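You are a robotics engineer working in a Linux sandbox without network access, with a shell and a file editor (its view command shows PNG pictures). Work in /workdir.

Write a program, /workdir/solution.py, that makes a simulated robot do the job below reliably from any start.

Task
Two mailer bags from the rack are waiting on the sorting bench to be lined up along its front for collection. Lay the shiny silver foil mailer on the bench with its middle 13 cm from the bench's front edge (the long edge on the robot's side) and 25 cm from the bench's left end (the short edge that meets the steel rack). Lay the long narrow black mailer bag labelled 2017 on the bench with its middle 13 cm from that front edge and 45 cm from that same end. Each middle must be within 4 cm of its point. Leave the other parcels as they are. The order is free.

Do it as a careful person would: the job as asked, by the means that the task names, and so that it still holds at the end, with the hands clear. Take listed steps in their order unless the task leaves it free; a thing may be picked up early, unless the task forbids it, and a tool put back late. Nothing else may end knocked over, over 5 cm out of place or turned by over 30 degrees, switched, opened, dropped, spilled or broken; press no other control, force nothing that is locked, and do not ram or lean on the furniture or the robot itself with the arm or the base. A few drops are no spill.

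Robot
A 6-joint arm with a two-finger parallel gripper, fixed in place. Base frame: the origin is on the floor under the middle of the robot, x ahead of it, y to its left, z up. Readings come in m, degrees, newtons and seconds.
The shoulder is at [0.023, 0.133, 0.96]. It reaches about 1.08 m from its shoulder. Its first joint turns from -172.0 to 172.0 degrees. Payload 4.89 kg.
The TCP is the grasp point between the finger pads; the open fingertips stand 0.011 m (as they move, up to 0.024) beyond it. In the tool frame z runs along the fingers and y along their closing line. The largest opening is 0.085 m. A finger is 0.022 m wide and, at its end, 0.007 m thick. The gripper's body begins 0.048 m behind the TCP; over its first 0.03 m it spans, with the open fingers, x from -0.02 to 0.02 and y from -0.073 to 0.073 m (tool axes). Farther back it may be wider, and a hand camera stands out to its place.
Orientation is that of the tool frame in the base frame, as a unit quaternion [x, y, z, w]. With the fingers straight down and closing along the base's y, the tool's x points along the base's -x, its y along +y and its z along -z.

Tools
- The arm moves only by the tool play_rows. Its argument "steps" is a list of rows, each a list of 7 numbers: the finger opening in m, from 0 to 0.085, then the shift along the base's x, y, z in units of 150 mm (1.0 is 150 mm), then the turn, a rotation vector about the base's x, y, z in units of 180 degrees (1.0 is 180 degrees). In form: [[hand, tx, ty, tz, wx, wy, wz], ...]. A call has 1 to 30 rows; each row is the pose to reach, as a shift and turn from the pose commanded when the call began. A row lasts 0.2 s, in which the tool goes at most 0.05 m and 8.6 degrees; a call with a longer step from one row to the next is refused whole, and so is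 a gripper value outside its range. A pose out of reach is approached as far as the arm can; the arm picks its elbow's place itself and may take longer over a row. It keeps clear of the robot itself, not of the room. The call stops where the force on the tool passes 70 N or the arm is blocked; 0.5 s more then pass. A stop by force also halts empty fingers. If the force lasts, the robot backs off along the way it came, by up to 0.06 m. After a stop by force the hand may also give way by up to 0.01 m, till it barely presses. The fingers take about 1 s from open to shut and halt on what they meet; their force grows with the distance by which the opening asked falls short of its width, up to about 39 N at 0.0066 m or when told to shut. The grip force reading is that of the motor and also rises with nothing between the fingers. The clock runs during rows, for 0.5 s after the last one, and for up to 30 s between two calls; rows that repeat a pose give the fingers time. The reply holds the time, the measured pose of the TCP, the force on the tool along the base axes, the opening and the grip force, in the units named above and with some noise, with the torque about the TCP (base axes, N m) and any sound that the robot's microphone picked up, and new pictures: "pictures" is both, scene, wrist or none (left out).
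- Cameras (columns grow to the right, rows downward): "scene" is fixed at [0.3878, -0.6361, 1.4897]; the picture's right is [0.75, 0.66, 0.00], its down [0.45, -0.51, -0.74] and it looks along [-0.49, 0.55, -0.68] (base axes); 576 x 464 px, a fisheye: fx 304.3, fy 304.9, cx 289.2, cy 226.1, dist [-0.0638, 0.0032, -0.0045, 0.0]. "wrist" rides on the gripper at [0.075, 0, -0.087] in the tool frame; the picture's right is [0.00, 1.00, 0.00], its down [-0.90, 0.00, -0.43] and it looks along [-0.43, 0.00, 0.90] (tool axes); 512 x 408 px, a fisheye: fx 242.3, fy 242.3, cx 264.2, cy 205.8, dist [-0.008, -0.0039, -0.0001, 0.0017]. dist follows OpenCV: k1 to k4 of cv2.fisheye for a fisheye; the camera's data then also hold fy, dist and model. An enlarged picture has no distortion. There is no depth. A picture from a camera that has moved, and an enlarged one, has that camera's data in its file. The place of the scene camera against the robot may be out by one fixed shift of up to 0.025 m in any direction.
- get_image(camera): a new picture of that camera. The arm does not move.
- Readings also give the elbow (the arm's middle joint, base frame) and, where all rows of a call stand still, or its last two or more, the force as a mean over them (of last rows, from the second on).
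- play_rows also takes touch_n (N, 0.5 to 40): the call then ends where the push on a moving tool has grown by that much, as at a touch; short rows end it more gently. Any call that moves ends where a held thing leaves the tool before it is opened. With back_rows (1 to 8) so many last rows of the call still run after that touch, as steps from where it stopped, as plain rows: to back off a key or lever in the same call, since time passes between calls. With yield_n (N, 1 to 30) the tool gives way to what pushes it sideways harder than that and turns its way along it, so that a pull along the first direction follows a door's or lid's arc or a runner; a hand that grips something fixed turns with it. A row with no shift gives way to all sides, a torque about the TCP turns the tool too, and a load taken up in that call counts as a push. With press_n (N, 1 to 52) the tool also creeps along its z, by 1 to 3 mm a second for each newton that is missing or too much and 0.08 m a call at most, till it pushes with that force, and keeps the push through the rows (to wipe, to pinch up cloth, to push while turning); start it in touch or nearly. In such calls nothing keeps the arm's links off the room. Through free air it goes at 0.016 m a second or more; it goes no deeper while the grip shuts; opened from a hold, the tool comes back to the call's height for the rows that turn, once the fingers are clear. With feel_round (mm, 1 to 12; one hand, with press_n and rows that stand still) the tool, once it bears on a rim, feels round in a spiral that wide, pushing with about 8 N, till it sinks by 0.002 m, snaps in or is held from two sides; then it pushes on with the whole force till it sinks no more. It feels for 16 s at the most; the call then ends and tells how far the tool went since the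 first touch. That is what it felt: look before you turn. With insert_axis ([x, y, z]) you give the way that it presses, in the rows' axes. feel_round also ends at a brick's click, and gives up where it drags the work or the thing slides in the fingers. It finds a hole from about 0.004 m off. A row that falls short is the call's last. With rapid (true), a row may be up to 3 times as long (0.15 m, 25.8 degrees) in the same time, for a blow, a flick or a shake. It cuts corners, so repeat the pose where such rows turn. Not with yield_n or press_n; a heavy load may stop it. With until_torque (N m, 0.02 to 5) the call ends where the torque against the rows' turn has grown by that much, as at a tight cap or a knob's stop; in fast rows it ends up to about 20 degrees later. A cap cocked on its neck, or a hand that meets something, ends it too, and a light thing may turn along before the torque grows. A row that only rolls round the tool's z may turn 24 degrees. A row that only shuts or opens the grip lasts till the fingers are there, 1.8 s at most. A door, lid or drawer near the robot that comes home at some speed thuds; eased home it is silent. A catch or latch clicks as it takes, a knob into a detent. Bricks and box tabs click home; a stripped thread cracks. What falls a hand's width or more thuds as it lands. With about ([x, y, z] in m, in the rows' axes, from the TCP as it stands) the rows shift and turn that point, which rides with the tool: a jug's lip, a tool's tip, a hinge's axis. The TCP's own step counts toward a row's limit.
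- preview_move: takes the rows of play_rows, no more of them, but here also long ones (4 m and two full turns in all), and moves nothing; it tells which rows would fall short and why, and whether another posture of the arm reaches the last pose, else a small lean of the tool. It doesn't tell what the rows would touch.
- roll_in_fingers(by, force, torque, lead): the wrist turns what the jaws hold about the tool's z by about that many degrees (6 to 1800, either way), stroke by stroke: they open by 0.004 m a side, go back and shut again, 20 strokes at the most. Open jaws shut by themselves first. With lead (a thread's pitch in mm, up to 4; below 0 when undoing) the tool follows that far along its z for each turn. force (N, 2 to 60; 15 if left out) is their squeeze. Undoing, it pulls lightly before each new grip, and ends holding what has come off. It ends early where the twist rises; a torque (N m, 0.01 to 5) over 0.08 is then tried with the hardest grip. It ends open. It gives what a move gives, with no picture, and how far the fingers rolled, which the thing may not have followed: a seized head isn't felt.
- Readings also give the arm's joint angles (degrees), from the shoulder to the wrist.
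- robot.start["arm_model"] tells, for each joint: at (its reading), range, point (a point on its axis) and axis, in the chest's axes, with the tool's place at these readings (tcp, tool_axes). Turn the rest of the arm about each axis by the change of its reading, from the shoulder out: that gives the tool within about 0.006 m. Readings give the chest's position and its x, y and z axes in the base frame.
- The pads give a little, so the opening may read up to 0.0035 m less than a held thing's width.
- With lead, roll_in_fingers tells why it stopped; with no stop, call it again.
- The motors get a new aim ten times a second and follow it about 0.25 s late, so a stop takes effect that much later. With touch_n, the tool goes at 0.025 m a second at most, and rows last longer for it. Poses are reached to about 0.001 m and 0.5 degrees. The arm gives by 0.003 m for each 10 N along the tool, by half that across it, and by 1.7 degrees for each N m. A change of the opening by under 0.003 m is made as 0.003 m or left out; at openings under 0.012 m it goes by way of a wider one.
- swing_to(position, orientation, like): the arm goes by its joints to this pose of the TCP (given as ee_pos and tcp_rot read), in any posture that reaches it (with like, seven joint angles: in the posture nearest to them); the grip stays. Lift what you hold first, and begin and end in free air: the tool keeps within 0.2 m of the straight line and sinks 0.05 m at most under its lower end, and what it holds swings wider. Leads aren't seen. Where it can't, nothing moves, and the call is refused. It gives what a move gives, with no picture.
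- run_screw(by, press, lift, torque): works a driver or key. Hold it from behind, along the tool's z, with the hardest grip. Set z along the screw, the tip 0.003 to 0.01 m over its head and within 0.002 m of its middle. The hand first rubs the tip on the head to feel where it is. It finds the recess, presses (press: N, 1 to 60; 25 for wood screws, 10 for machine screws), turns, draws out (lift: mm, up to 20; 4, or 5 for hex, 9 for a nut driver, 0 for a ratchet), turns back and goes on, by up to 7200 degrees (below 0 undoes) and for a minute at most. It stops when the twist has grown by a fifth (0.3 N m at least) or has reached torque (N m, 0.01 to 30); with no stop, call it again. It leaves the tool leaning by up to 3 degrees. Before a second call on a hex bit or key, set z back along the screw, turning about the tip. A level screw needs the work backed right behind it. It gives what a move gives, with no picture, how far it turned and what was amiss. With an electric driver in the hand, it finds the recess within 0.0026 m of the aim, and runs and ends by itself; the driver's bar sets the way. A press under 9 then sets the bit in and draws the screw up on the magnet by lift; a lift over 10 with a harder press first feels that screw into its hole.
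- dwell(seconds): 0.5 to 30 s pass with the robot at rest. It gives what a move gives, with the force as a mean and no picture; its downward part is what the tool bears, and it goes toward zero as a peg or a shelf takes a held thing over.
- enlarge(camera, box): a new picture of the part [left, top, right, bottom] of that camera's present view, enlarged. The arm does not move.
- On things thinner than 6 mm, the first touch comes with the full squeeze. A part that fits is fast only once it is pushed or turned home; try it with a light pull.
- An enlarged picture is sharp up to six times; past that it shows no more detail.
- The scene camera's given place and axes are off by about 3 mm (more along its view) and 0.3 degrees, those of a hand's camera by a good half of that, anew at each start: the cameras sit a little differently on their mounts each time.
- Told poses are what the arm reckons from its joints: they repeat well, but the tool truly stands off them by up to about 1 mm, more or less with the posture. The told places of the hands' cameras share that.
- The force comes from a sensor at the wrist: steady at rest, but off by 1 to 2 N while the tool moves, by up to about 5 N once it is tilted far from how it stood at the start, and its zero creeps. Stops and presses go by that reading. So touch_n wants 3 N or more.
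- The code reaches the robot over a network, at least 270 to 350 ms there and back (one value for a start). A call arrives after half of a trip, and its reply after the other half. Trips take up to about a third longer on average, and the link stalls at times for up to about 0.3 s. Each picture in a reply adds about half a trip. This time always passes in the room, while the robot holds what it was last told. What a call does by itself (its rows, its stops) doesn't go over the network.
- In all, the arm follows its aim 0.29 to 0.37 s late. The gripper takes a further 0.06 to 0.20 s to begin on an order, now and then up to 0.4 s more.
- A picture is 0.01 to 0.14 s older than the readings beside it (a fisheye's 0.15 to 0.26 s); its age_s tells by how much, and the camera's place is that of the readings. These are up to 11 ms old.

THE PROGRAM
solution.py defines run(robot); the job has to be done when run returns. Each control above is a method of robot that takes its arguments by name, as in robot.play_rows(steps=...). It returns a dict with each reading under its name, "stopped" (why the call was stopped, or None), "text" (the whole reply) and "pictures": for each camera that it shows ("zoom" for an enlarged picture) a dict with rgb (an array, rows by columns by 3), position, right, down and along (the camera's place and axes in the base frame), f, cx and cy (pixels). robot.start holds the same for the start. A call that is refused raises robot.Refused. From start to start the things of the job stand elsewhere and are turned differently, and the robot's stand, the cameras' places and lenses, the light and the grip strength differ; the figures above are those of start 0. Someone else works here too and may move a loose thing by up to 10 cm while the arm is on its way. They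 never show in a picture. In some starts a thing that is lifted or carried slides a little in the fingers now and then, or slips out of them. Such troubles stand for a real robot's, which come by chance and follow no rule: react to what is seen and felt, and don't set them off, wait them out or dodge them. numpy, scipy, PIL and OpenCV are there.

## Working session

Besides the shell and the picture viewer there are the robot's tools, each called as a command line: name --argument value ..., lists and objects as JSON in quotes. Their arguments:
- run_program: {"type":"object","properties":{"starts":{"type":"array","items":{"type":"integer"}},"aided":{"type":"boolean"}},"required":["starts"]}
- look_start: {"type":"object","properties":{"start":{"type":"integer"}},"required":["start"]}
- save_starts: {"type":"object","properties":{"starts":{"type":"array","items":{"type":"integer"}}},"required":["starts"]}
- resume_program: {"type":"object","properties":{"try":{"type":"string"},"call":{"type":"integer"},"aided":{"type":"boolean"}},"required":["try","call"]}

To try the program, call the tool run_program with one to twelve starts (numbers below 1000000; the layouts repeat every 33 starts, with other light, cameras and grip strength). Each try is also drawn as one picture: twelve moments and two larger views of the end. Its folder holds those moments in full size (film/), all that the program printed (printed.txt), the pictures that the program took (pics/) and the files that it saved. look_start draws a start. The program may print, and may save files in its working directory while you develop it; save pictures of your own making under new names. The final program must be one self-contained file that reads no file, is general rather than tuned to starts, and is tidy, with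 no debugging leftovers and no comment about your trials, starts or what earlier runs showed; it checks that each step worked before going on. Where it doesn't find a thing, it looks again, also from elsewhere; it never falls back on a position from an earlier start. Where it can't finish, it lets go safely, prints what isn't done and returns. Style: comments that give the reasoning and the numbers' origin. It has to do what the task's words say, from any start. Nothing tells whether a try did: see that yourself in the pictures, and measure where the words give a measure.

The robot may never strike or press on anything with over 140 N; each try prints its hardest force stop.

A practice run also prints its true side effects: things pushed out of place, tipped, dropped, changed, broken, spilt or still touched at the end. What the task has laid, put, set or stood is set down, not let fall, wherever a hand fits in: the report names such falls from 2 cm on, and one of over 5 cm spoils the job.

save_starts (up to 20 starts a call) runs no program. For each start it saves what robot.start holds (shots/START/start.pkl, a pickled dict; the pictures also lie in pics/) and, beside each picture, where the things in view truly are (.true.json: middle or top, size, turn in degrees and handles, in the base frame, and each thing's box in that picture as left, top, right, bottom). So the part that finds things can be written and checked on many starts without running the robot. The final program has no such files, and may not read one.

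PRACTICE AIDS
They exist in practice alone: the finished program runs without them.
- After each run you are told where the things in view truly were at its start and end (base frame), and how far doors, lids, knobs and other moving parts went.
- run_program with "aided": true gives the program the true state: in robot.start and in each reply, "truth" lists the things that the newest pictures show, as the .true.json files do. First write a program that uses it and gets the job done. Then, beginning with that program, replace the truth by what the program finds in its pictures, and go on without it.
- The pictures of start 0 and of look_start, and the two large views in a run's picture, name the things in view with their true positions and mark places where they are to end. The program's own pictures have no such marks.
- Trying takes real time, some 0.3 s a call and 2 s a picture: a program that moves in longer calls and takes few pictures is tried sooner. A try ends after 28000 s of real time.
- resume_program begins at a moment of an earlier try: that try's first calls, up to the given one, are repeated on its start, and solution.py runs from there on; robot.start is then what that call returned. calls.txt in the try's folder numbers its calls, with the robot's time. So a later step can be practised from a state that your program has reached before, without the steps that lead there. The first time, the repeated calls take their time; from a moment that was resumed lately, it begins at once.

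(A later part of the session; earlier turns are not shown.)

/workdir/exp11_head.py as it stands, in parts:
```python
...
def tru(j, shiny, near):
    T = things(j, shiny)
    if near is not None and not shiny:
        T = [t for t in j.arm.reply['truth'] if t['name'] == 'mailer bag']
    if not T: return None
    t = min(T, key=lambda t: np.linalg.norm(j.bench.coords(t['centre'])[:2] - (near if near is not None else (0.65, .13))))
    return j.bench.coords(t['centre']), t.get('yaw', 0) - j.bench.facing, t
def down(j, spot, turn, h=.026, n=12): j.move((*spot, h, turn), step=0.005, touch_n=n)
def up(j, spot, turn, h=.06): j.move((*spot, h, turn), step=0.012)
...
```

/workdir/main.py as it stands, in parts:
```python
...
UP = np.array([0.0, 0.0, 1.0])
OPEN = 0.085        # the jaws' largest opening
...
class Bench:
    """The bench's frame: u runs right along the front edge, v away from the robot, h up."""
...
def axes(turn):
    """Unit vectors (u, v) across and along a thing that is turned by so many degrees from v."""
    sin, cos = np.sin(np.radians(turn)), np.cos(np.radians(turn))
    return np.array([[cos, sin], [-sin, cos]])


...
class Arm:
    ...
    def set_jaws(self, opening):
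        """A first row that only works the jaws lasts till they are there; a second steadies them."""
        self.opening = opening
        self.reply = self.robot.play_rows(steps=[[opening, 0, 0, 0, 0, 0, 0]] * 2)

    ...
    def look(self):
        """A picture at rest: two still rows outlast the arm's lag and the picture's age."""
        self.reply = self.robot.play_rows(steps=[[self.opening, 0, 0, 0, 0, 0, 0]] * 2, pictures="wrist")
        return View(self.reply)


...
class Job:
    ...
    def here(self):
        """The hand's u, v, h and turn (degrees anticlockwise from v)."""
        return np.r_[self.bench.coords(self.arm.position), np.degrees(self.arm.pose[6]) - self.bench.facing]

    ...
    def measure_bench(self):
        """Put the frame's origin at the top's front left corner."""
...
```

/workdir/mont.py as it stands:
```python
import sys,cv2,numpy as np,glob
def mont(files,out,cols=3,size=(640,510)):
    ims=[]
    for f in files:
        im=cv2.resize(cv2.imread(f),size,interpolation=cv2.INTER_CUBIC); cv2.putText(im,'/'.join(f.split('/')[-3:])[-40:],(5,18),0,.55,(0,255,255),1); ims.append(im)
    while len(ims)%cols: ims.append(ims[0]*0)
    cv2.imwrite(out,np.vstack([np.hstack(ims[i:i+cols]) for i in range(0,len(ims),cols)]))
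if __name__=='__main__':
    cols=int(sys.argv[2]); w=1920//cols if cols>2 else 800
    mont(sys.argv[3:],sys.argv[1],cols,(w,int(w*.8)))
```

run_program --starts '[15,16,17,18,19,20,21,22,23,24,25,26]' --aided true

```text
start 15: the program crashed; ended at 0 s after 0 calls; force stops 0; side effects: none; picture: runs/035_start15/film.png
truly, at the start (base frame, m): foil mailer middle [0.867, 0.38, 0.799], turned 31.0 degrees; mailer bag middle [0.721, 0.504, 0.805], turned 45.0 degrees
truly, at the end (base frame, m): foil mailer middle [0.867, 0.38, 0.799], turned 31.0 degrees; mailer bag middle [0.721, 0.504, 0.805], turned 45.0 degrees
Traceback (most recent call last):
  File "solution.py", line 802, in run
    b = [t for t in robot.start['truth'] if t['name'] == 'sorting bench front'][0]
        ~~~~~~~~~~~~~~~~~~~~~~~~~~~~~~~~~~~~~~~~~~~~~~~~~~~~~~~~~~~~~~~~~~~~~~~^^^
IndexError: list index out of range

start 16: the program ran to its end; ended at 98 s after 47 calls; force stops 0; side effects: none; picture: runs/035_start16/film.png
truly, at the start (base frame, m): foil mailer middle [0.868, 0.292, 0.799], turned 48.0 degrees; sorting bench front top [0.859, 0.293, 0.78], turned -45.0 degrees; mailer bag middle [0.721, 0.433, 0.805], turned 45.0 degrees
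truly, at the end (base frame, m): foil mailer middle [0.922, 0.241, 0.795]; sorting bench front top [0.859, 0.293, 0.78], turned -45.0 degrees; mailer bag middle [0.718, 0.436, 0.796]; parcel box middle [1.043, 0.442, 0.815], turned -39.0 degrees; parcel box middle [1.149, 0.35, 0.81], turned -49.0 degrees

start 17: the program ran to its end; ended at 44 s after 19 calls; force stops 0; side effects: mailer is still touched; picture: runs/035_start17/film.png
truly, at the start (base frame, m): foil mailer middle [0.876, 0.254, 0.799], turned -48.0 degrees; sorting bench front top [0.894, 0.258, 0.78], turned -45.0 degrees; mailer bag middle [0.756, 0.398, 0.805], turned 45.0 degrees
truly, at the end (base frame, m): foil mailer middle [0.876, 0.254, 0.799], turned -48.0 degrees; sorting bench front top [0.894, 0.258, 0.78], turned -45.0 degrees; mailer bag middle [0.759, 0.394, 0.847]; mailer bag middle [0.863, 0.667, 0.807], turned -45.0 degrees; parcel box middle [1.078, 0.407, 0.815], turned -39.0 degrees; mailer bag middle [0.704, 0.797, 0.809], turned -45.0 degrees; parcel box middle [1.184, 0.315, 0.81], turned -49.0 degrees

start 18: the program crashed; ended at 0 s after 0 calls; force stops 0; side effects: none; picture: runs/035_start18/film.png
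truly, at the start (base frame, m): foil mailer middle [0.807, 0.34, 0.799], turned 52.0 degrees; mailer bag middle [0.686, 0.469, 0.805], turned 45.0 degrees
truly, at the end (base frame, m): foil mailer middle [0.807, 0.34, 0.799], turned 52.0 degrees; mailer bag middle [0.686, 0.469, 0.805], turned 45.0 degrees
Traceback (most recent call last):
  File "solution.py", line 802, in run
    b = [t for t in robot.start['truth'] if t['name'] == 'sorting bench front'][0]
        ~~~~~~~~~~~~~~~~~~~~~~~~~~~~~~~~~~~~~~~~~~~~~~~~~~~~~~~~~~~~~~~~~~~~~~~^^^
IndexError: list index out of range

start 19: the program ran to its end; ended at 73 s after 33 calls; force stops 0; side effects: none; picture: runs/035_start19/film.png
truly, at the start (base frame, m): foil mailer middle [0.827, 0.282, 0.799], turned 133.0 degrees; sorting bench front top [0.824, 0.258, 0.78], turned -45.0 degrees; mailer bag middle [0.686, 0.398, 0.805], turned 45.0 degrees
truly, at the end (base frame, m): foil mailer middle [0.825, 0.278, 0.794]; sorting bench front top [0.824, 0.258, 0.78], turned -45.0 degrees; mailer bag middle [0.688, 0.402, 0.796]; parcel box middle [1.008, 0.407, 0.815], turned -39.0 degrees; parcel box middle [1.114, 0.315, 0.81], turned -49.0 degrees; mailer bag middle [0.793, 0.667, 0.807], turned -45.0 degrees

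start 20: the program ran to its end; ended at 46 s after 23 calls; force stops 0; side effects: mailer is still touched; picture: runs/035_start20/film.png
truly, at the start (base frame, m): foil mailer middle [0.794, 0.281, 0.799], turned 152.0 degrees; sorting bench front top [0.788, 0.293, 0.78], turned -45.0 degrees; mailer bag middle [0.65, 0.433, 0.805], turned 45.0 degrees
truly, at the end (base frame, m): foil mailer middle [0.794, 0.28, 0.799], turned 152.0 degrees; sorting bench front top [0.788, 0.293, 0.78], turned -45.0 degrees; mailer bag middle [0.696, 0.36, 0.851]; parcel box middle [0.972, 0.442, 0.815], turned -39.0 degrees; mailer bag middle [0.757, 0.702, 0.807], turned -45.0 degrees; parcel box middle [1.078, 0.35, 0.81], turned -49.0 degrees; mailer bag middle [0.598, 0.833, 0.809], turned -45.0 degrees

start 21: the program ran to its end; ended at 48 s after 23 calls; force stops 0; side effects: mailer is still touched; picture: runs/035_start21/film.png
truly, at the start (base frame, m): foil mailer middle [0.864, 0.298, 0.799], turned 45.0 degrees; sorting bench front top [0.859, 0.293, 0.78], turned -45.0 degrees; mailer bag middle [0.709, 0.428, 0.805], turned 90.0 degrees
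truly, at the end (base frame, m): foil mailer middle [0.88, 0.23, 0.84]; sorting bench front top [0.859, 0.293, 0.78], turned -45.0 degrees; mailer bag middle [0.709, 0.428, 0.805], turned 90.0 degrees; parcel box middle [1.043, 0.442, 0.815], turned -39.0 degrees; parcel box middle [1.149, 0.35, 0.81], turned -49.0 degrees

start 22: the program ran to its end; ended at 98 s after 46 calls; force stops 0; side effects: foil mailer was let fall 4 cm into its place; mailer bag was let fall 3 cm into its place; picture: runs/035_start22/film.png
truly, at the start (base frame, m): foil mailer middle [0.894, 0.328, 0.799], turned 124.0 degrees; sorting bench front top [0.859, 0.293, 0.78], turned -45.0 degrees; mailer bag middle [0.721, 0.433, 0.805], turned 45.0 degrees
truly, at the end (base frame, m): foil mailer middle [0.832, 0.301, 0.795]; sorting bench front top [0.859, 0.293, 0.78], turned -45.0 degrees; mailer bag middle [0.741, 0.419, 0.846]; mailer bag middle [0.828, 0.702, 0.807], turned -45.0 degrees; parcel box middle [1.043, 0.442, 0.815], turned -39.0 degrees; mailer bag middle [0.668, 0.833, 0.809], turned -45.0 degrees; parcel box middle [1.149, 0.35, 0.81], turned -49.0 degrees

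start 23: the program ran to its end; ended at 89 s after 42 calls; force stops 0; side effects: none; picture: runs/035_start23/film.png
truly, at the start (base frame, m): foil mailer middle [0.903, 0.285, 0.799], turned -57.0 degrees; sorting bench front top [0.894, 0.258, 0.78], turned -45.0 degrees; mailer bag middle [0.756, 0.398, 0.805], turned 45.0 degrees
truly, at the end (base frame, m): foil mailer middle [0.939, 0.208, 0.794]; sorting bench front top [0.894, 0.258, 0.78], turned -45.0 degrees; mailer bag middle [0.754, 0.403, 0.796]; parcel box middle [1.078, 0.407, 0.815], turned -39.0 degrees; parcel box middle [1.184, 0.315, 0.81], turned -49.0 degrees

start 24: the program ran to its end; ended at 100 s after 47 calls; force stops 0; side effects: mailer is still touched; picture: runs/035_start24/film.png
truly, at the start (base frame, m): foil mailer middle [0.884, 0.345, 0.799], turned 142.0 degrees; sorting bench front top [0.859, 0.293, 0.78], turned -45.0 degrees; mailer bag middle [0.721, 0.433, 0.805], turned 45.0 degrees
truly, at the end (base frame, m): foil mailer middle [0.901, 0.362, 0.847]; sorting bench front top [0.859, 0.293, 0.78], turned -45.0 degrees; mailer bag middle [0.699, 0.493, 0.796]; parcel box middle [1.043, 0.442, 0.815], turned -39.0 degrees; parcel box middle [1.149, 0.35, 0.81], turned -49.0 degrees; mailer bag middle [0.828, 0.702, 0.807], turned -45.0 degrees

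start 25: the program ran to its end; ended at 53 s after 25 calls; force stops 0; side effects: mailer is still touched; picture: runs/035_start25/film.png
truly, at the start (base frame, m): foil mailer middle [0.864, 0.227, 0.799], turned 45.0 degrees; sorting bench front top [0.859, 0.223, 0.78], turned -45.0 degrees; mailer bag middle [0.725, 0.343, 0.805], turned 41.0 degrees
truly, at the end (base frame, m): foil mailer middle [0.864, 0.227, 0.799], turned 45.0 degrees; sorting bench front top [0.859, 0.223, 0.78], turned -45.0 degrees; mailer bag middle [0.737, 0.314, 0.844]; mailer bag middle [0.828, 0.631, 0.807], turned -45.0 degrees; parcel box middle [1.043, 0.371, 0.815], turned -39.0 degrees; mailer bag middle [0.668, 0.762, 0.809], turned -45.0 degrees; parcel box middle [1.149, 0.279, 0.81], turned -49.0 degrees

start 26: the program ran to its end; ended at 39 s after 19 calls; force stops 0; side effects: mailer is still touched; picture: runs/035_start26/film.png
truly, at the start (base frame, m): foil mailer middle [0.927, 0.276, 0.799], turned -27.0 degrees; sorting bench front top [0.93, 0.293, 0.78], turned -45.0 degrees; mailer bag middle [0.792, 0.433, 0.805], turned 45.0 degrees
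truly, at the end (base frame, m): foil mailer middle [0.927, 0.276, 0.799], turned -27.0 degrees; sorting bench front top [0.93, 0.293, 0.78], turned -45.0 degrees; mailer bag middle [0.812, 0.41, 0.842]; mailer bag middle [0.899, 0.702, 0.807], turned -45.0 degrees; parcel box middle [1.114, 0.442, 0.815], turned -39.0 degrees; mailer bag middle [0.739, 0.833, 0.809], turned -45.0 degrees; parcel box middle [1.22, 0.35, 0.81], turned -49.0 degrees
```

```bash
cd /workdir; cat runs/03[45]_*/res.txt | sort -k2,2 -k1,1
```

```text
b PRESS off -10 al 0 yaw 359 h0 30 Fz 8.7 op 19.7 gf 9.0 6.3 hang -22 z 16 ok 47
b PRESS off -10 al 0 yaw 360 h0 29 Fz 7.9 op 19.6 gf 6.4 5.6 hang -21 z 16 ok 47
b PRESS off -10 al 0 yaw 360 h0 30 Fz 7.8 op 20.9 gf 8.2 5.7 hang -23 z 16 ok 46
b PRESS off -10 al 0 yaw 360 h0 30 Fz 8.5 op 17.8 gf 3.9 3.2 hang -22 z 16 ok 49
b PRESS off -10 al 0 yaw 360 h0 30 Fz 9.2 op 18.0 gf 4.2 4.2 hang -23 z 16 ok 46
b PRESS off -10 al 0 yaw 360 h0 30 Fz 9.3 op 19.2 gf 2.5 2.7 hang -23 z 16 ok 45
b PRESS off -10 al 0 yaw 95 h0 30 Fz 6.7 op 20.8 gf 7.7 4.9 hang -22 z 16 ok 48
s PRESS off -10 al 0 yaw 258 h0 30 Fz 5.9 op 16.4 gf 4.9 3.6 hang -21 z 14 ok 42
s PRESS off -10 al 0 yaw 348 h0 30 Fz 5.4 op 19.2 gf 7.2 3.4 hang -21 z 14 ok 42
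s PRESS off -10 al 0 yaw 360 h0 30 Fz 6.9 op 19.5 gf 4.1 2.9 hang -21 z 14 ok 41
s PRESS off -10 al 0 yaw 85 h0 29 Fz 5.9 op 20.5 gf 6.5 3.8 hang -19 z 15 ok 42
s PRESS off -10 al 0 yaw 88 h0 29 Fz 8.0 op 17.7 gf 3.7 2.7 hang -20 z 14 ok 42
s PRESS off -10 al 0 yaw 98 h0 30 Fz 7.4 op 20.4 gf 6.9 3.9 hang -21 z 14 ok 42
b ST1 off -10 al 0 yaw 360 h0 30 Fz 13.8 op 20.7 gf 12.3 9.2 hang -21 z 61 SNAG 6.8/5.6 moved 21
b ST1 off -10 al 0 yaw 360 h0 31 Fz 15.0 op 20.9 gf 12.4 0.3 hang -40 z 16 ok 4.0/6.1 moved 22
b ST1 off -10 al 0 yaw 360 h0 31 Fz 19.7 op 20.4 gf 14.9 10.6 hang -20 z 71 SNAG 4.8/6.2 moved 23
b ST1 off -10 al 0 yaw 360 h0 32 Fz 15.7 op 21.5 gf 17.4 7.6 hang -23 z 62 SNAG 5.6/3.9 moved 18
b ST1 off -10 al 0 yaw 360 h0 32 Fz 16.5 op 22.5 gf 21.9 16.0 hang -25 z 67 SNAG 6.4/6.0 moved 12
b ST1 off -10 al 0 yaw 360 h0 33 Fz 14.1 op 20.7 gf 13.4 8.5 hang -23 z 66 SNAG 6.1/4.8 moved 18
s ST1 off -10 al 0 yaw 102 h0 33 Fz 11.2 op 20.0 gf 10.9 6.6 hang -22 z 69 SNAG 5.4/3.3 moved 16
s ST1 off -10 al 0 yaw 360 h0 32 Fz 15.0 op 22.0 gf 12.7 8.0 hang -30 z 60 SNAG 2.2/4.3 moved 34
b ST3 off -10 al 0 yaw 356 h0 29 Fz 19.3 op 23.1 gf 17.0 8.7 hang -23 z 65 SNAG 3.5/3.1 3.9/4.1 5.2/8.2 moved 21
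b ST3 off -10 al 0 yaw 360 h0 31 Fz 15.9 op 22.7 gf 12.8 10.3 hang -23 z 40 SNAG 4.4/4.5 5.6/7.0 6.1/5.0 moved 15
b ST3 off -10 al 0 yaw 360 h0 31 Fz 24.9 op 21.8 gf 18.4 9.3 hang -23 z 17 ok 4.1/3.9 5.5/7.3 7.3/11.3 moved 27
s ST3 off -10 al 0 yaw 4 h0 27 Fz 13.3 op 18.0 gf 4.4 3.3 hang -20 z 15 ok 3.0/3.4 3.8/4.3 5.6/8.3 moved 19
s ST3 off -10 al 0 yaw 79 h0 29 Fz 11.6 op 18.5 gf 7.6 5.2 hang -21 z 15 ok 3.7/3.4 5.1/6.1 4.0/7.9 moved 13
s ST3 off -10 al 0 yaw 88 h0 32 Fz 14.1 op 20.0 gf 12.2 7.4 hang -25 z 71 SNAG 3.0/3.5 4.2/2.9 4.2/5.7 moved 17
s ST3 off -10 al 0 yaw 97 h0 29 Fz 12.2 op 20.1 gf 6.8 3.1 hang -25 z 15 ok 3.2/3.3 3.3/3.1 1.6/3.4 moved 17
s ST3 off -10 al 0 yaw 97 h0 30 Fz 15.9 op 20.4 gf 13.2 8.2 hang -24 z 68 SNAG 3.3/3.4 4.0/3.8 3.9/5.5 moved 15
b V0 off -5 al 0 yaw 1 h0 31 Fz 8.7 op 21.2 gf 8.1 5.1 hang -25 z 16 ok 
b V0 off -5 al 0 yaw 360 h0 30 Fz 9.1 op 19.1 gf 6.0 4.5 hang -25 z 16 ok 
b V0 off -5 al 0 yaw 360 h0 31 Fz 8.0 op 19.6 gf 7.6 5.1 hang -24 z 16 ok 
s V0 off -5 al 0 yaw 280 h0 33 Fz 12.0 op 19.1 gf 6.0 2.1 hang -22 z 16 ok 
s V0 off -5 al 0 yaw 343 h0 32 Fz 11.6 op 21.5 gf 9.3 3.7 hang -23 z 16 ok 
s V0 off -5 al 0 yaw 360 h0 31 Fz 12.1 op 21.1 gf 13.8 6.6 hang -19 z 69 SNAG 
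s V0 off -5 al 0 yaw 76 h0 32 Fz 10.0 op 20.4 gf 8.8 7.1 hang -18 z 61 SNAG 
```

```bash
cd /workdir && cat > exp11.py <<'E'
SEED = 2
def V0(j, spot, turn, c, yaw): down(j, spot, turn); j.arm.set_jaws(.018)
def PRESS(j, spot, turn, c, yaw):
    up(j, spot, turn, .075); j.arm.set_jaws(.0); down(j, spot, turn, .04, 6); h = j.here()[2]; f = j.arm.reply['wrist_force'][2]; up(j, spot, turn, .075); j.arm.set_jaws(OPEN)
    j.arm.look(); c2 = tru(j, j.shiny, spot)[0]; d = 1000 * axes(yaw) @ (c2 - c)[:2]
    V0(j, spot, turn, c, yaw); return f'h{h*1000:.0f} f{f} moved {d[0]:.0f} {d[1]:.0f} z{c2[2]*1000:.0f}'
VARS = dict(V0=V0, PRESS=PRESS)
CASES = [('PRESS', -.015, 0), ('PRESS', -.01, .02), ('PRESS', -.01, -.02), ('PRESS', -.005, 0), ('PRESS', 0, 0), ('PRESS', .012, 0)]
E
python - <<'E'
s=open('exp11_head.py').read()
s=s.replace("""    b = [t for t in robot.start['truth'] if t['name'] == 'sorting bench front'][0]
    a = np.radians(b['yaw']); U = np.array([np.cos(a), np.sin(a), 0]); V = np.cross(UP, U)
    j.bench = Bench(np.array(b['top']) - .85 * U - .13 * V, V)
""","""    b = [t for t in robot.start['truth'] if t['name'] == 'sorting bench front']
    if b:
        b = b[0]; a = np.radians(b['yaw']); U = np.array([np.cos(a), np.sin(a), 0]); V = np.cross(UP, U)
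        j.bench = Bench(np.array(b['top']) - .85 * U - .13 * V, V)
    else: j.measure_bench()
""")
open('exp11_head.py','w').write(s)
E
cat main.py exp11.py exp11_head.py > solution.py; python -c "import solution"
```

```text
(no output)
```

run_program --starts '[0,1,2,3,4,5,6,7,8,9,10,11]' --aided true

```text
start 0: the program ran to its end; ended at 93 s after 44 calls; force stops 0; side effects: none; picture: runs/036_start0/film.png
truly, at the start (base frame, m): foil mailer middle [0.915, 0.354, 0.799], turned 133.0 degrees; sorting bench front top [0.894, 0.329, 0.78], turned -45.0 degrees; mailer bag middle [0.756, 0.469, 0.805], turned 45.0 degrees
truly, at the end (base frame, m): foil mailer middle [0.915, 0.35, 0.796]; sorting bench front top [0.894, 0.329, 0.78], turned -45.0 degrees; mailer bag middle [0.82, 0.516, 0.796]; mailer bag middle [0.863, 0.737, 0.807], turned -45.0 degrees; parcel box middle [1.078, 0.477, 0.815], turned -39.0 degrees; mailer bag middle [0.704, 0.868, 0.809], turned -45.0 degrees; parcel box middle [1.184, 0.385, 0.81], turned -49.0 degrees; mailer bag middle [1.166, 0.777, 0.801], turned -45.0 degrees; mailer bag middle [1.029, 0.921, 0.803], turned -45.0 degrees
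truly, parts that move: flat kitchen scale tare button slides from 0 (shut) to 2 (open) mm: -0 at the start, -0 to -0 on the way, -0 at the end

start 1: the program ran to its end; ended at 85 s after 40 calls; force stops 0; side effects: none; picture: runs/036_start1/film.png
truly, at the start (base frame, m): foil mailer middle [0.908, 0.358, 0.799], turned 147.0 degrees; sorting bench front top [0.894, 0.329, 0.78], turned -45.0 degrees; mailer bag middle [0.756, 0.469, 0.805], turned 45.0 degrees
truly, at the end (base frame, m): foil mailer middle [0.911, 0.36, 0.794]; sorting bench front top [0.894, 0.329, 0.78], turned -45.0 degrees; mailer bag middle [0.753, 0.473, 0.796]; parcel box middle [1.078, 0.477, 0.815], turned -39.0 degrees; parcel box middle [1.184, 0.385, 0.81], turned -49.0 degrees; mailer bag middle [0.863, 0.737, 0.807], turned -45.0 degrees; flat kitchen scale tare button middle [1.279, 0.523, 0.799], slid to -0.0 (shut 0.0, open 0.002)
truly, parts that move: flat kitchen scale tare button slides from 0 (shut) to 2 (open) mm: -0 at the start, -0 to -0 on the way, -0 at the end

start 2: the program ran to its end; ended at 83 s after 40 calls; force stops 0; side effects: none; picture: runs/036_start2/film.png
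truly, at the start (base frame, m): foil mailer middle [0.76, 0.307, 0.799], turned 28.0 degrees; sorting bench front top [0.788, 0.293, 0.78], turned -45.0 degrees; mailer bag middle [0.65, 0.433, 0.805], turned 45.0 degrees
truly, at the end (base frame, m): foil mailer middle [0.763, 0.308, 0.794]; sorting bench front top [0.788, 0.293, 0.78], turned -45.0 degrees; mailer bag middle [0.613, 0.459, 0.796]; mailer bag middle [0.757, 0.702, 0.807], turned -45.0 degrees; parcel box middle [0.972, 0.442, 0.815], turned -39.0 degrees; mailer bag middle [0.598, 0.833, 0.809], turned -45.0 degrees; parcel box middle [1.078, 0.35, 0.81], turned -49.0 degrees

start 3: the program ran to its end; ended at 91 s after 44 calls; force stops 0; side effects: none; picture: runs/036_start3/film.png
truly, at the start (base frame, m): foil mailer middle [0.914, 0.326, 0.799], turned 180.0 degrees; sorting bench front top [0.894, 0.329, 0.78], turned -45.0 degrees; mailer bag middle [0.756, 0.469, 0.805], turned 45.0 degrees
truly, at the end (base frame, m): foil mailer middle [0.957, 0.266, 0.795]; sorting bench front top [0.894, 0.329, 0.78], turned -45.0 degrees; mailer bag middle [0.754, 0.469, 0.796]; mailer bag middle [0.863, 0.737, 0.807], turned -45.0 degrees; parcel box middle [1.078, 0.477, 0.815], turned -39.0 degrees; mailer bag middle [0.704, 0.868, 0.809], turned -45.0 degrees
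truly, parts that move: flat kitchen scale tare button slides from 0 (shut) to 2 (open) mm: -0 at the start, -0 to -0 on the way, -0 at the end

start 4: the program ran to its end; ended at 90 s after 40 calls; force stops 0; side effects: none; picture: runs/036_start4/film.png
truly, at the start (base frame, m): foil mailer middle [0.934, 0.378, 0.799], turned 143.0 degrees; sorting bench front top [0.894, 0.329, 0.78], turned -45.0 degrees; mailer bag middle [0.756, 0.469, 0.805], turned 45.0 degrees
truly, at the end (base frame, m): foil mailer middle [0.936, 0.378, 0.794]; sorting bench front top [0.894, 0.329, 0.78], turned -45.0 degrees; mailer bag middle [0.755, 0.47, 0.796]; parcel box middle [1.078, 0.477, 0.815], turned -39.0 degrees; parcel box middle [1.184, 0.385, 0.81], turned -49.0 degrees; flat kitchen scale middle [1.301, 0.622, 0.789], turned -45.0 degrees; mailer bag middle [1.166, 0.777, 0.801], turned -45.0 degrees

start 5: the program ran to its end; ended at 94 s after 44 calls; force stops 0; side effects: none; picture: runs/036_start5/film.png
truly, at the start (base frame, m): foil mailer middle [0.877, 0.297, 0.799], turned -35.0 degrees; sorting bench front top [0.859, 0.293, 0.78], turned -45.0 degrees; mailer bag middle [0.721, 0.433, 0.805], turned 45.0 degrees
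truly, at the end (base frame, m): foil mailer middle [0.91, 0.213, 0.794]; sorting bench front top [0.859, 0.293, 0.78], turned -45.0 degrees; mailer bag middle [0.716, 0.438, 0.796]; parcel box middle [1.043, 0.442, 0.815], turned -39.0 degrees; parcel box middle [1.149, 0.35, 0.81], turned -49.0 degrees; flat kitchen scale tare button middle [1.244, 0.487, 0.799], slid to -0.0 (shut 0.0, open 0.002)
truly, parts that move: flat kitchen scale tare button slides from 0 (shut) to 2 (open) mm: -0 at the start, -0 to -0 on the way, -0 at the end

start 6: the program ran to its end; ended at 91 s after 44 calls; force stops 0; side effects: none; picture: runs/036_start6/film.png
truly, at the start (base frame, m): foil mailer middle [0.844, 0.286, 0.799], turned 142.0 degrees; sorting bench front top [0.859, 0.294, 0.78], turned -45.0 degrees; mailer bag middle [0.721, 0.434, 0.805], turned 45.0 degrees
truly, at the end (base frame, m): foil mailer middle [0.893, 0.339, 0.794]; sorting bench front top [0.859, 0.294, 0.78], turned -45.0 degrees; mailer bag middle [0.72, 0.436, 0.796]; mailer bag middle [0.828, 0.702, 0.807], turned -45.0 degrees; parcel box middle [1.043, 0.442, 0.815], turned -39.0 degrees; mailer bag middle [0.668, 0.833, 0.809], turned -45.0 degrees; parcel box middle [1.149, 0.35, 0.81], turned -49.0 degrees
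truly, parts that move: flat kitchen scale tare button slides from 0 (shut) to 2 (open) mm: -0 at the start, -0 to -0 on the way, -0 at the end

start 7: the program ran to its end; ended at 86 s after 40 calls; force stops 0; side effects: none; picture: runs/036_start7/film.png
truly, at the start (base frame, m): foil mailer middle [0.899, 0.333, 0.799], turned 45.0 degrees; sorting bench front top [0.894, 0.329, 0.78], turned -45.0 degrees; mailer bag middle [0.751, 0.499, 0.805], turned 140.0 degrees
truly, at the end (base frame, m): foil mailer middle [0.898, 0.331, 0.794]; sorting bench front top [0.894, 0.329, 0.78], turned -45.0 degrees; mailer bag middle [0.749, 0.498, 0.796]; parcel box middle [1.078, 0.477, 0.815], turned -39.0 degrees; parcel box middle [1.184, 0.385, 0.81], turned -49.0 degrees; mailer bag middle [0.863, 0.737, 0.807], turned -45.0 degrees

start 8: the program ran to its end; ended at 85 s after 40 calls; force stops 0; side effects: none; picture: runs/036_start8/film.png
truly, at the start (base frame, m): foil mailer middle [0.793, 0.298, 0.799], turned 45.0 degrees; sorting bench front top [0.788, 0.293, 0.78], turned -45.0 degrees; mailer bag middle [0.652, 0.457, 0.805], turned 44.0 degrees
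truly, at the end (base frame, m): foil mailer middle [0.791, 0.294, 0.794]; sorting bench front top [0.788, 0.293, 0.78], turned -45.0 degrees; mailer bag middle [0.656, 0.459, 0.796]; mailer bag middle [0.757, 0.702, 0.807], turned -45.0 degrees; parcel box middle [0.972, 0.442, 0.815], turned -39.0 degrees; mailer bag middle [0.598, 0.833, 0.809], turned -45.0 degrees; parcel box middle [1.078, 0.35, 0.81], turned -49.0 degrees

start 9: the program ran to its end; ended at 87 s after 40 calls; force stops 0; side effects: none; picture: runs/036_start9/film.png
truly, at the start (base frame, m): foil mailer middle [0.828, 0.263, 0.799], turned 45.0 degrees; sorting bench front top [0.824, 0.258, 0.78], turned -45.0 degrees; mailer bag middle [0.673, 0.412, 0.805], turned 143.0 degrees
truly, at the end (base frame, m): foil mailer middle [0.827, 0.263, 0.795]; sorting bench front top [0.824, 0.258, 0.78], turned -45.0 degrees; mailer bag middle [0.672, 0.415, 0.796]; parcel box middle [1.008, 0.407, 0.815], turned -39.0 degrees; parcel box middle [1.114, 0.315, 0.81], turned -49.0 degrees; mailer bag middle [0.793, 0.667, 0.807], turned -45.0 degrees

start 10: the program ran to its end; ended at 87 s after 40 calls; force stops 0; side effects: none; picture: runs/036_start10/film.png
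truly, at the start (base frame, m): foil mailer middle [0.76, 0.304, 0.799], turned -141.0 degrees; sorting bench front top [0.788, 0.294, 0.78], turned -45.0 degrees; mailer bag middle [0.643, 0.45, 0.805], turned 50.0 degrees
truly, at the end (base frame, m): foil mailer middle [0.769, 0.302, 0.795]; sorting bench front top [0.788, 0.294, 0.78], turned -45.0 degrees; mailer bag middle [0.644, 0.449, 0.796]; mailer bag middle [0.757, 0.702, 0.807], turned -45.0 degrees; parcel box middle [0.972, 0.442, 0.815], turned -39.0 degrees; mailer bag middle [0.597, 0.833, 0.809], turned -45.0 degrees; parcel box middle [1.078, 0.35, 0.81], turned -49.0 degrees

start 11: the program ran to its end; ended at 94 s after 44 calls; force stops 0; side effects: none; picture: runs/036_start11/film.png
truly, at the start (base frame, m): foil mailer middle [0.864, 0.298, 0.799], turned 45.0 degrees; sorting bench front top [0.859, 0.293, 0.78], turned -45.0 degrees; mailer bag middle [0.684, 0.437, 0.805], turned 138.0 degrees
truly, at the end (base frame, m): foil mailer middle [0.925, 0.242, 0.795]; sorting bench front top [0.859, 0.293, 0.78], turned -45.0 degrees; mailer bag middle [0.686, 0.438, 0.796]; mailer bag middle [0.828, 0.702, 0.807], turned -45.0 degrees; parcel box middle [1.043, 0.442, 0.815], turned -39.0 degrees; mailer bag middle [0.668, 0.833, 0.809], turned -45.0 degrees
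```

run_program --starts '[15,16,17,18,19,20,21,27,28,29,30,31]' --aided true

```text
start 15: the program ran to its end; ended at 96 s after 46 calls; force stops 0; side effects: none; picture: runs/037_start15/film.png
truly, at the start (base frame, m): foil mailer middle [0.867, 0.38, 0.799], turned 31.0 degrees; mailer bag middle [0.721, 0.504, 0.805], turned 45.0 degrees
truly, at the end (base frame, m): foil mailer middle [0.866, 0.379, 0.795]; sorting bench front top [0.859, 0.364, 0.78], turned -45.0 degrees; mailer bag middle [0.721, 0.507, 0.796]; mailer bag middle [0.828, 0.773, 0.807], turned -45.0 degrees; parcel box middle [1.043, 0.513, 0.815], turned -39.0 degrees; mailer bag middle [0.668, 0.903, 0.809], turned -45.0 degrees; parcel box middle [1.149, 0.421, 0.81], turned -49.0 degrees

start 16: the program ran to its end; ended at 91 s after 44 calls; force stops 0; side effects: none; picture: runs/037_start16/film.png
truly, at the start (base frame, m): foil mailer middle [0.868, 0.292, 0.799], turned 48.0 degrees; sorting bench front top [0.859, 0.293, 0.78], turned -45.0 degrees; mailer bag middle [0.721, 0.433, 0.805], turned 45.0 degrees
truly, at the end (base frame, m): foil mailer middle [0.873, 0.289, 0.795]; sorting bench front top [0.859, 0.293, 0.78], turned -45.0 degrees; mailer bag middle [0.797, 0.439, 0.796]; parcel box middle [1.043, 0.442, 0.815], turned -39.0 degrees; parcel box middle [1.149, 0.35, 0.81], turned -49.0 degrees; mailer bag middle [0.828, 0.702, 0.807], turned -45.0 degrees

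start 17: the program ran to its end; ended at 90 s after 40 calls; force stops 0; side effects: none; picture: runs/037_start17/film.png
truly, at the start (base frame, m): foil mailer middle [0.876, 0.254, 0.799], turned -48.0 degrees; sorting bench front top [0.894, 0.258, 0.78], turned -45.0 degrees; mailer bag middle [0.756, 0.398, 0.805], turned 45.0 degrees
truly, at the end (base frame, m): foil mailer middle [0.878, 0.255, 0.795]; sorting bench front top [0.894, 0.258, 0.78], turned -45.0 degrees; mailer bag middle [0.754, 0.401, 0.796]; parcel box middle [1.078, 0.407, 0.815], turned -39.0 degrees; parcel box middle [1.184, 0.315, 0.81], turned -49.0 degrees; mailer bag middle [0.863, 0.667, 0.807], turned -45.0 degrees

start 18: the program ran to its end; ended at 96 s after 46 calls; force stops 0; side effects: none; picture: runs/037_start18/film.png
truly, at the start (base frame, m): foil mailer middle [0.807, 0.34, 0.799], turned 52.0 degrees; mailer bag middle [0.686, 0.469, 0.805], turned 45.0 degrees
truly, at the end (base frame, m): foil mailer middle [0.801, 0.341, 0.795]; sorting bench front top [0.824, 0.329, 0.78], turned -45.0 degrees; mailer bag middle [0.679, 0.473, 0.796]; parcel box middle [1.008, 0.477, 0.815], turned -39.0 degrees; parcel box middle [1.114, 0.385, 0.81], turned -49.0 degrees; mailer bag middle [0.793, 0.737, 0.807], turned -45.0 degrees

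start 19: the program ran to its end; ended at 93 s after 44 calls; force stops 0; side effects: none; picture: runs/037_start19/film.png
truly, at the start (base frame, m): foil mailer middle [0.827, 0.282, 0.799], turned 133.0 degrees; sorting bench front top [0.824, 0.258, 0.78], turned -45.0 degrees; mailer bag middle [0.686, 0.398, 0.805], turned 45.0 degrees
truly, at the end (base frame, m): foil mailer middle [0.873, 0.218, 0.794]; sorting bench front top [0.824, 0.258, 0.78], turned -45.0 degrees; mailer bag middle [0.681, 0.403, 0.796]; mailer bag middle [0.793, 0.667, 0.807], turned -45.0 degrees; parcel box middle [1.008, 0.407, 0.815], turned -39.0 degrees; mailer bag middle [0.633, 0.797, 0.809], turned -45.0 degrees; parcel box middle [1.114, 0.315, 0.81], turned -49.0 degrees

start 20: the program ran to its end; ended at 85 s after 40 calls; force stops 0; side effects: none; picture: runs/037_start20/film.png
truly, at the start (base frame, m): foil mailer middle [0.794, 0.281, 0.799], turned 152.0 degrees; sorting bench front top [0.788, 0.293, 0.78], turned -45.0 degrees; mailer bag middle [0.65, 0.433, 0.805], turned 45.0 degrees
truly, at the end (base frame, m): foil mailer middle [0.79, 0.284, 0.794]; sorting bench front top [0.788, 0.293, 0.78], turned -45.0 degrees; mailer bag middle [0.645, 0.437, 0.796]; mailer bag middle [0.757, 0.702, 0.807], turned -45.0 degrees; parcel box middle [0.972, 0.442, 0.815], turned -39.0 degrees; mailer bag middle [0.598, 0.833, 0.809], turned -45.0 degrees

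start 21: the program ran to its end; ended at 95 s after 44 calls; force stops 0; side effects: none; picture: runs/037_start21/film.png
truly, at the start (base frame, m): foil mailer middle [0.864, 0.298, 0.799], turned 45.0 degrees; sorting bench front top [0.859, 0.293, 0.78], turned -45.0 degrees; mailer bag middle [0.709, 0.428, 0.805], turned 90.0 degrees
truly, at the end (base frame, m): foil mailer middle [0.867, 0.299, 0.795]; sorting bench front top [0.859, 0.293, 0.78], turned -45.0 degrees; mailer bag middle [0.701, 0.514, 0.796]; parcel box middle [1.043, 0.442, 0.815], turned -39.0 degrees; parcel box middle [1.149, 0.35, 0.81], turned -49.0 degrees; mailer bag middle [0.828, 0.702, 0.807], turned -45.0 degrees

start 27: the program ran to its end; ended at 91 s after 44 calls; force stops 0; side effects: none; picture: runs/037_start27/film.png
truly, at the start (base frame, m): foil mailer middle [0.864, 0.298, 0.799], turned 45.0 degrees; sorting bench front top [0.859, 0.293, 0.78], turned -45.0 degrees; mailer bag middle [0.706, 0.44, 0.805], turned 179.0 degrees
truly, at the end (base frame, m): foil mailer middle [0.918, 0.234, 0.794]; sorting bench front top [0.859, 0.293, 0.78], turned -45.0 degrees; mailer bag middle [0.707, 0.435, 0.796]; mailer bag middle [0.828, 0.702, 0.807], turned -45.0 degrees; parcel box middle [1.043, 0.442, 0.815], turned -39.0 degrees; mailer bag middle [0.668, 0.833, 0.809], turned -45.0 degrees

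start 28: the program ran to its end; ended at 90 s after 40 calls; force stops 0; side effects: none; picture: runs/037_start28/film.png
truly, at the start (base frame, m): foil mailer middle [0.873, 0.288, 0.799], turned -48.0 degrees; sorting bench front top [0.824, 0.258, 0.78], turned -45.0 degrees; mailer bag middle [0.686, 0.398, 0.805], turned 45.0 degrees
truly, at the end (base frame, m): foil mailer middle [0.87, 0.282, 0.794]; sorting bench front top [0.824, 0.258, 0.78], turned -45.0 degrees; mailer bag middle [0.684, 0.403, 0.796]; parcel box middle [1.007, 0.407, 0.815], turned -39.0 degrees; parcel box middle [1.114, 0.315, 0.81], turned -49.0 degrees; flat kitchen scale tare button middle [1.208, 0.452, 0.799], slid to -0.0 (shut 0.0, open 0.002); mailer bag middle [0.792, 0.667, 0.807], turned -45.0 degrees
truly, parts that move: flat kitchen scale tare button slides from 0 (shut) to 2 (open) mm: -0 at the start, -0 to -0 on the way, -0 at the end

start 29: the program ran to its end; ended at 88 s after 40 calls; force stops 0; side effects: none; picture: runs/037_start29/film.png
truly, at the start (base frame, m): foil mailer middle [0.91, 0.267, 0.799], turned 34.0 degrees; sorting bench front top [0.894, 0.258, 0.78], turned -45.0 degrees; mailer bag middle [0.756, 0.398, 0.805], turned 45.0 degrees
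truly, at the end (base frame, m): foil mailer middle [0.91, 0.273, 0.794]; sorting bench front top [0.894, 0.258, 0.78], turned -45.0 degrees; mailer bag middle [0.754, 0.405, 0.796]; parcel box middle [1.078, 0.407, 0.815], turned -39.0 degrees; parcel box middle [1.184, 0.315, 0.81], turned -49.0 degrees; mailer bag middle [0.863, 0.667, 0.807], turned -45.0 degrees

start 30: the program ran to its end; ended at 86 s after 40 calls; force stops 0; side effects: none; picture: runs/037_start30/film.png
truly, at the start (base frame, m): foil mailer middle [0.864, 0.272, 0.799], turned 37.0 degrees; sorting bench front top [0.859, 0.293, 0.78], turned -45.0 degrees; mailer bag middle [0.721, 0.433, 0.805], turned 45.0 degrees
truly, at the end (base frame, m): foil mailer middle [0.859, 0.275, 0.795]; sorting bench front top [0.859, 0.293, 0.78], turned -45.0 degrees; mailer bag middle [0.717, 0.436, 0.796]; parcel box middle [1.043, 0.442, 0.815], turned -39.0 degrees; parcel box middle [1.149, 0.35, 0.81], turned -49.0 degrees; mailer bag middle [0.828, 0.702, 0.807], turned -45.0 degrees

start 31: the program ran to its end; ended at 95 s after 46 calls; force stops 0; side effects: none; picture: runs/037_start31/film.png
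truly, at the start (base frame, m): foil mailer middle [0.912, 0.332, 0.799], turned 37.0 degrees; mailer bag middle [0.756, 0.469, 0.805], turned 45.0 degrees
truly, at the end (base frame, m): foil mailer middle [0.913, 0.334, 0.795]; sorting bench front top [0.894, 0.329, 0.78], turned -45.0 degrees; mailer bag middle [0.757, 0.455, 0.796]; mailer bag middle [0.863, 0.737, 0.807], turned -45.0 degrees; parcel box middle [1.078, 0.477, 0.815], turned -39.0 degrees; mailer bag middle [0.704, 0.868, 0.809], turned -45.0 degrees; parcel box middle [1.184, 0.385, 0.81], turned -49.0 degrees
```

```bash
cd /workdir; cat runs/03[67]_*/res.txt | sort -k4,4n -k1,1
```

```text
b PRESS off -15 al 0 yaw 360 h0 30 Fz 7.7 op 19.6 gf 7.0 5.2 hang -24 z 16 ok h46 f3.3 moved -1 -0 z16
b PRESS off -15 al 0 yaw 360 h0 30 Fz 8.3 op 20.4 gf 8.5 4.9 hang -24 z 16 ok h46 f3.0 moved -1 1 z16
b PRESS off -15 al 0 yaw 360 h0 30 Fz 9.7 op 16.7 gf 4.6 4.0 hang -22 z 16 ok h45 f4.2 moved -1 1 z16
b PRESS off -15 al 0 yaw 360 h0 31 Fz 10.9 op 17.1 gf 4.7 3.8 hang -21 z 16 ok h47 f2.8 moved -1 1 z16
b PRESS off -15 al 0 yaw 360 h0 31 Fz 8.4 op 20.0 gf 7.6 4.3 hang -24 z 16 ok h47 f1.7 moved 0 0 z16
s PRESS off -15 al 0 yaw 136 h0 30 Fz 7.6 op 19.2 gf 6.6 3.4 hang -22 z 15 ok h41 f4.0 moved 0 0 z13
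s PRESS off -15 al 0 yaw 2 h0 30 Fz 6.5 op 20.3 gf 6.9 3.6 hang -23 z 14 ok h41 f3.9 moved -1 -1 z13
s PRESS off -15 al 0 yaw 99 h0 30 Fz 6.6 op 19.6 gf 7.0 3.8 hang -23 z 14 ok h42 f3.2 moved 0 0 z13
b PRESS off -10 al -20 yaw 0 h0 30 Fz 8.3 op 20.9 gf 8.1 4.7 hang -26 z 17 ok h48 f2.1 moved -1 -0 z17
b PRESS off -10 al -20 yaw 360 h0 30 Fz 7.6 op 20.0 gf 8.2 6.1 hang -23 z 16 ok h47 f1.3 moved 0 0 z16
b PRESS off -10 al -20 yaw 360 h0 30 Fz 8.6 op 19.5 gf 8.0 5.5 hang -23 z 16 ok h48 f2.6 moved -1 0 z16
b PRESS off -10 al 20 yaw 134 h0 29 Fz 7.5 op 20.0 gf 7.2 3.1 hang -26 z 16 ok h46 f2.3 moved -1 -0 z16
b PRESS off -10 al 20 yaw 360 h0 30 Fz 5.4 op 18.8 gf 4.2 2.8 hang -26 z 16 ok h43 f4.5 moved -1 -0 z16
b PRESS off -10 al 20 yaw 360 h0 30 Fz 7.4 op 19.6 gf 5.3 5.1 hang -24 z 16 ok h45 f2.6 moved -1 -0 z16
b PRESS off -10 al 20 yaw 360 h0 30 Fz 8.2 op 19.2 gf 6.2 3.8 hang -24 z 16 ok h47 f2.7 moved -1 1 z16
b PRESS off -10 al 20 yaw 98 h0 29 Fz 6.8 op 19.1 gf 6.4 3.3 hang -27 z 16 ok h44 f3.5 moved -1 0 z16
s PRESS off -10 al -20 yaw 174 h0 30 Fz 8.3 op 18.9 gf 3.4 2.1 hang -23 z 15 ok h42 f4.2 moved -1 -1 z13
s PRESS off -10 al -20 yaw 352 h0 30 Fz 7.4 op 19.7 gf 6.1 4.5 hang -22 z 15 ok h42 f3.6 moved -1 -0 z14
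s PRESS off -10 al -20 yaw 360 h0 31 Fz 8.1 op 19.7 gf 6.4 4.5 hang -24 z 14 ok h41 f4.9 moved -1 -1 z13
s PRESS off -10 al -20 yaw 7 h0 30 Fz 8.0 op 20.0 gf 6.6 4.8 hang -20 z 16 ok h42 f4.2 moved -1 0 z14
s PRESS off -10 al -20 yaw 88 h0 31 Fz 7.7 op 18.4 gf 3.9 4.0 hang -20 z 16 ok h42 f3.2 moved -1 1 z13
s PRESS off -10 al 20 yaw 107 h0 30 Fz 7.4 op 18.7 gf 6.2 3.6 hang -23 z 14 ok h41 f3.3 moved -1 0 z14
s PRESS off -10 al 20 yaw 349 h0 30 Fz 7.6 op 18.3 gf 2.1 1.9 hang -24 z 14 ok h42 f3.3 moved -1 -1 z14
b PRESS off -5 al 0 yaw 0 h0 32 Fz 11.0 op 20.5 gf 8.9 5.5 hang -23 z 16 ok h48 f2.4 moved -1 1 z16
b PRESS off -5 al 0 yaw 360 h0 30 Fz 9.1 op 20.1 gf 8.1 6.0 hang -24 z 16 ok h46 f2.7 moved -1 -1 z16
b PRESS off -5 al 0 yaw 360 h0 31 Fz 8.5 op 18.4 gf 4.5 5.2 hang -22 z 16 ok h48 f2.0 moved -1 1 z16
b PRESS off -5 al 0 yaw 360 h0 31 Fz 9.1 op 20.4 gf 7.7 5.7 hang -23 z 16 ok h46 f3.1 moved 0 0 z16
b PRESS off -5 al 0 yaw 95 h0 31 Fz 9.5 op 20.3 gf 8.8 6.4 hang -25 z 16 ok h48 f1.2 moved -1 0 z16
s PRESS off -5 al 0 yaw 1 h0 29 Fz 7.0 op 20.0 gf 5.9 3.8 hang -22 z 15 ok h42 f3.0 moved -1 0 z14
s PRESS off -5 al 0 yaw 267 h0 31 Fz 7.9 op 19.2 gf 8.3 2.8 hang -22 z 15 ok h42 f3.8 moved -1 1 z14
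s PRESS off -5 al 0 yaw 352 h0 29 Fz 5.6 op 19.6 gf 5.2 4.1 hang -22 z 12 ok h41 f2.8 moved 0 0 z11
s PRESS off -5 al 0 yaw 360 h0 30 Fz 6.6 op 18.8 gf 6.3 4.1 hang -19 z 15 ok h41 f3.2 moved 0 0 z14
b PRESS off 0 al 0 yaw 359 h0 30 Fz 9.6 op 19.2 gf 7.9 4.2 hang -21 z 16 ok h48 f1.9 moved 0 0 z16
b PRESS off 0 al 0 yaw 45 h0 30 Fz 7.4 op 20.0 gf 7.1 4.3 hang -24 z 16 ok h49 f1.6 moved -1 1 z16
b PRESS off 0 al 0 yaw 5 h0 30 Fz 8.3 op 19.5 gf 8.5 5.9 hang -23 z 16 ok h45 f3.7 moved -1 -1 z16
b PRESS off 0 al 0 yaw 93 h0 29 Fz 7.0 op 20.0 gf 7.4 5.3 hang -21 z 16 ok h47 f1.9 moved -1 1 z16
s PRESS off 0 al 0 yaw 343 h0 30 Fz 7.2 op 20.3 gf 7.0 4.4 hang -20 z 14 ok h41 f3.8 moved 0 0 z14
s PRESS off 0 al 0 yaw 346 h0 31 Fz 9.1 op 19.8 gf 7.5 3.9 hang -22 z 15 ok h42 f3.4 moved -1 -1 z14
s PRESS off 0 al 0 yaw 360 h0 30 Fz 7.3 op 20.3 gf 6.6 4.4 hang -19 z 14 ok h41 f3.7 moved -1 1 z14
s PRESS off 0 al 0 yaw 360 h0 30 Fz 7.6 op 20.5 gf 7.7 4.5 hang -20 z 15 ok h42 f3.8 moved -1 -1 z14
b PRESS off 12 al 0 yaw 360 h0 29 Fz 5.2 op 19.9 gf 6.6 4.1 hang -25 z 13 ok h44 f3.4 moved 5 -9 z13
b PRESS off 12 al 0 yaw 360 h0 31 Fz 8.5 op 20.0 gf 3.8 2.5 hang -35 z 16 ok h49 f2.4 moved -37 -4 z39
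s PRESS off 12 al 0 yaw 102 h0 30 Fz 7.3 op 19.6 gf 8.4 4.2 hang -22 z 14 ok h42 f2.9 moved -1 1 z14
s PRESS off 12 al 0 yaw 267 h0 30 Fz 4.8 op 19.2 gf 4.4 4.0 hang -20 z 14 ok h41 f3.3 moved -1 1 z14
s PRESS off 12 al 0 yaw 280 h0 30 Fz 7.2 op 16.8 gf 3.5 2.9 hang -21 z 14 ok h41 f3.7 moved 0 0 z14
s PRESS off 12 al 0 yaw 3 h0 30 Fz 6.4 op 17.6 gf 4.0 1.0 hang -19 z 15 ok h41 f4.3 moved 0 0 z14
s PRESS off 12 al 0 yaw 89 h0 30 Fz 6.3 op 18.9 gf 5.6 4.2 hang -20 z 14 ok h42 f3.4 moved 0 0 z14
s PRESS off 12 al 0 yaw 98 h0 31 Fz 8.8 op 19.6 gf 6.2 2.1 hang -23 z 14 ok h43 f3.5 moved 0 0 z14
```

```bash
cd /workdir && grep -l -e 'moved -37' -e 'moved 5 -9' runs/03[67]_*/res.txt; d=$(dirname $(grep -l 'moved -37' runs/03[67]_*/res.txt)); cat $d/res.txt; ls $d $d/pics; cat $d/calls.txt | cut -c1-150
```

```text
runs/036_start2/res.txt
runs/037_start31/res.txt
s PRESS off 0 al 0 yaw 343 h0 30 Fz 7.2 op 20.3 gf 7.0 4.4 hang -20 z 14 ok h41 f3.8 moved 0 0 z14
b PRESS off 12 al 0 yaw 360 h0 31 Fz 8.5 op 20.0 gf 3.8 2.5 hang -35 z 16 ok h49 f2.4 moved -37 -4 z39
runs/036_start2:
calls.txt
film
film.png
pics
printed.txt
res.txt
solution.py

runs/036_start2/pics:
000_scene.json
000_scene.png
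000_wrist.json
000_wrist.png
002_wrist.json
002_wrist.png
007_wrist.json
007_wrist.png
015_wrist.json
015_wrist.png
023_wrist.json
023_wrist.png
028_wrist.json
028_wrist.png
033_wrist.json
033_wrist.png
041_wrist.json
041_wrist.png
048_wrist.json
048_wrist.png
053_wrist.json
053_wrist.png
1 2.9 s play_rows
2 4.2 s play_rows
3 5.6 s play_rows
4 7.6 s play_rows
5 9.3 s play_rows
6 10.7 s play_rows
7 12.1 s play_rows
8 14.7 s play_rows
9 17.2 s play_rows
10 18.8 s play_rows
11 21.4 s play_rows
12 22.8 s play_rows
13 25.9 s play_rows
14 29.3 s play_rows
15 30.9 s play_rows
16 34.7 s dwell
17 36.1 s play_rows
18 38.3 s play_rows
19 40.6 s play_rows
20 42.6 s play_rows
21 44.0 s play_rows
22 45.6 s play_rows
23 47.4 s play_rows
24 49.1 s play_rows
25 50.5 s play_rows
26 51.9 s play_rows
27 54.4 s play_rows
28 57.1 s play_rows
29 58.7 s play_rows
30 61.0 s play_rows
31 62.4 s play_rows
32 65.6 s play_rows
33 67.9 s play_rows
34 69.5 s play_rows
35 73.3 s dwell
36 74.7 s play_rows
37 76.9 s play_rows
38 79.3 s play_rows
39 81.2 s play_rows
40 82.6 s play_rows
```

```bash
cd /workdir && python mont.py pics/a.png 3 runs/036_start2/pics/0{33,41,48}_wrist.png runs/037_start31/pics/*_wrist.png 2>&1 | tail -1; cat runs/037_start31/res.txt
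```

```text
s PRESS off -5 al 0 yaw 352 h0 29 Fz 5.6 op 19.6 gf 5.2 4.1 hang -22 z 12 ok h41 f2.8 moved 0 0 z11
b PRESS off 12 al 0 yaw 360 h0 29 Fz 5.2 op 19.9 gf 6.6 4.1 hang -25 z 13 ok h44 f3.4 moved 5 -9 z13
```

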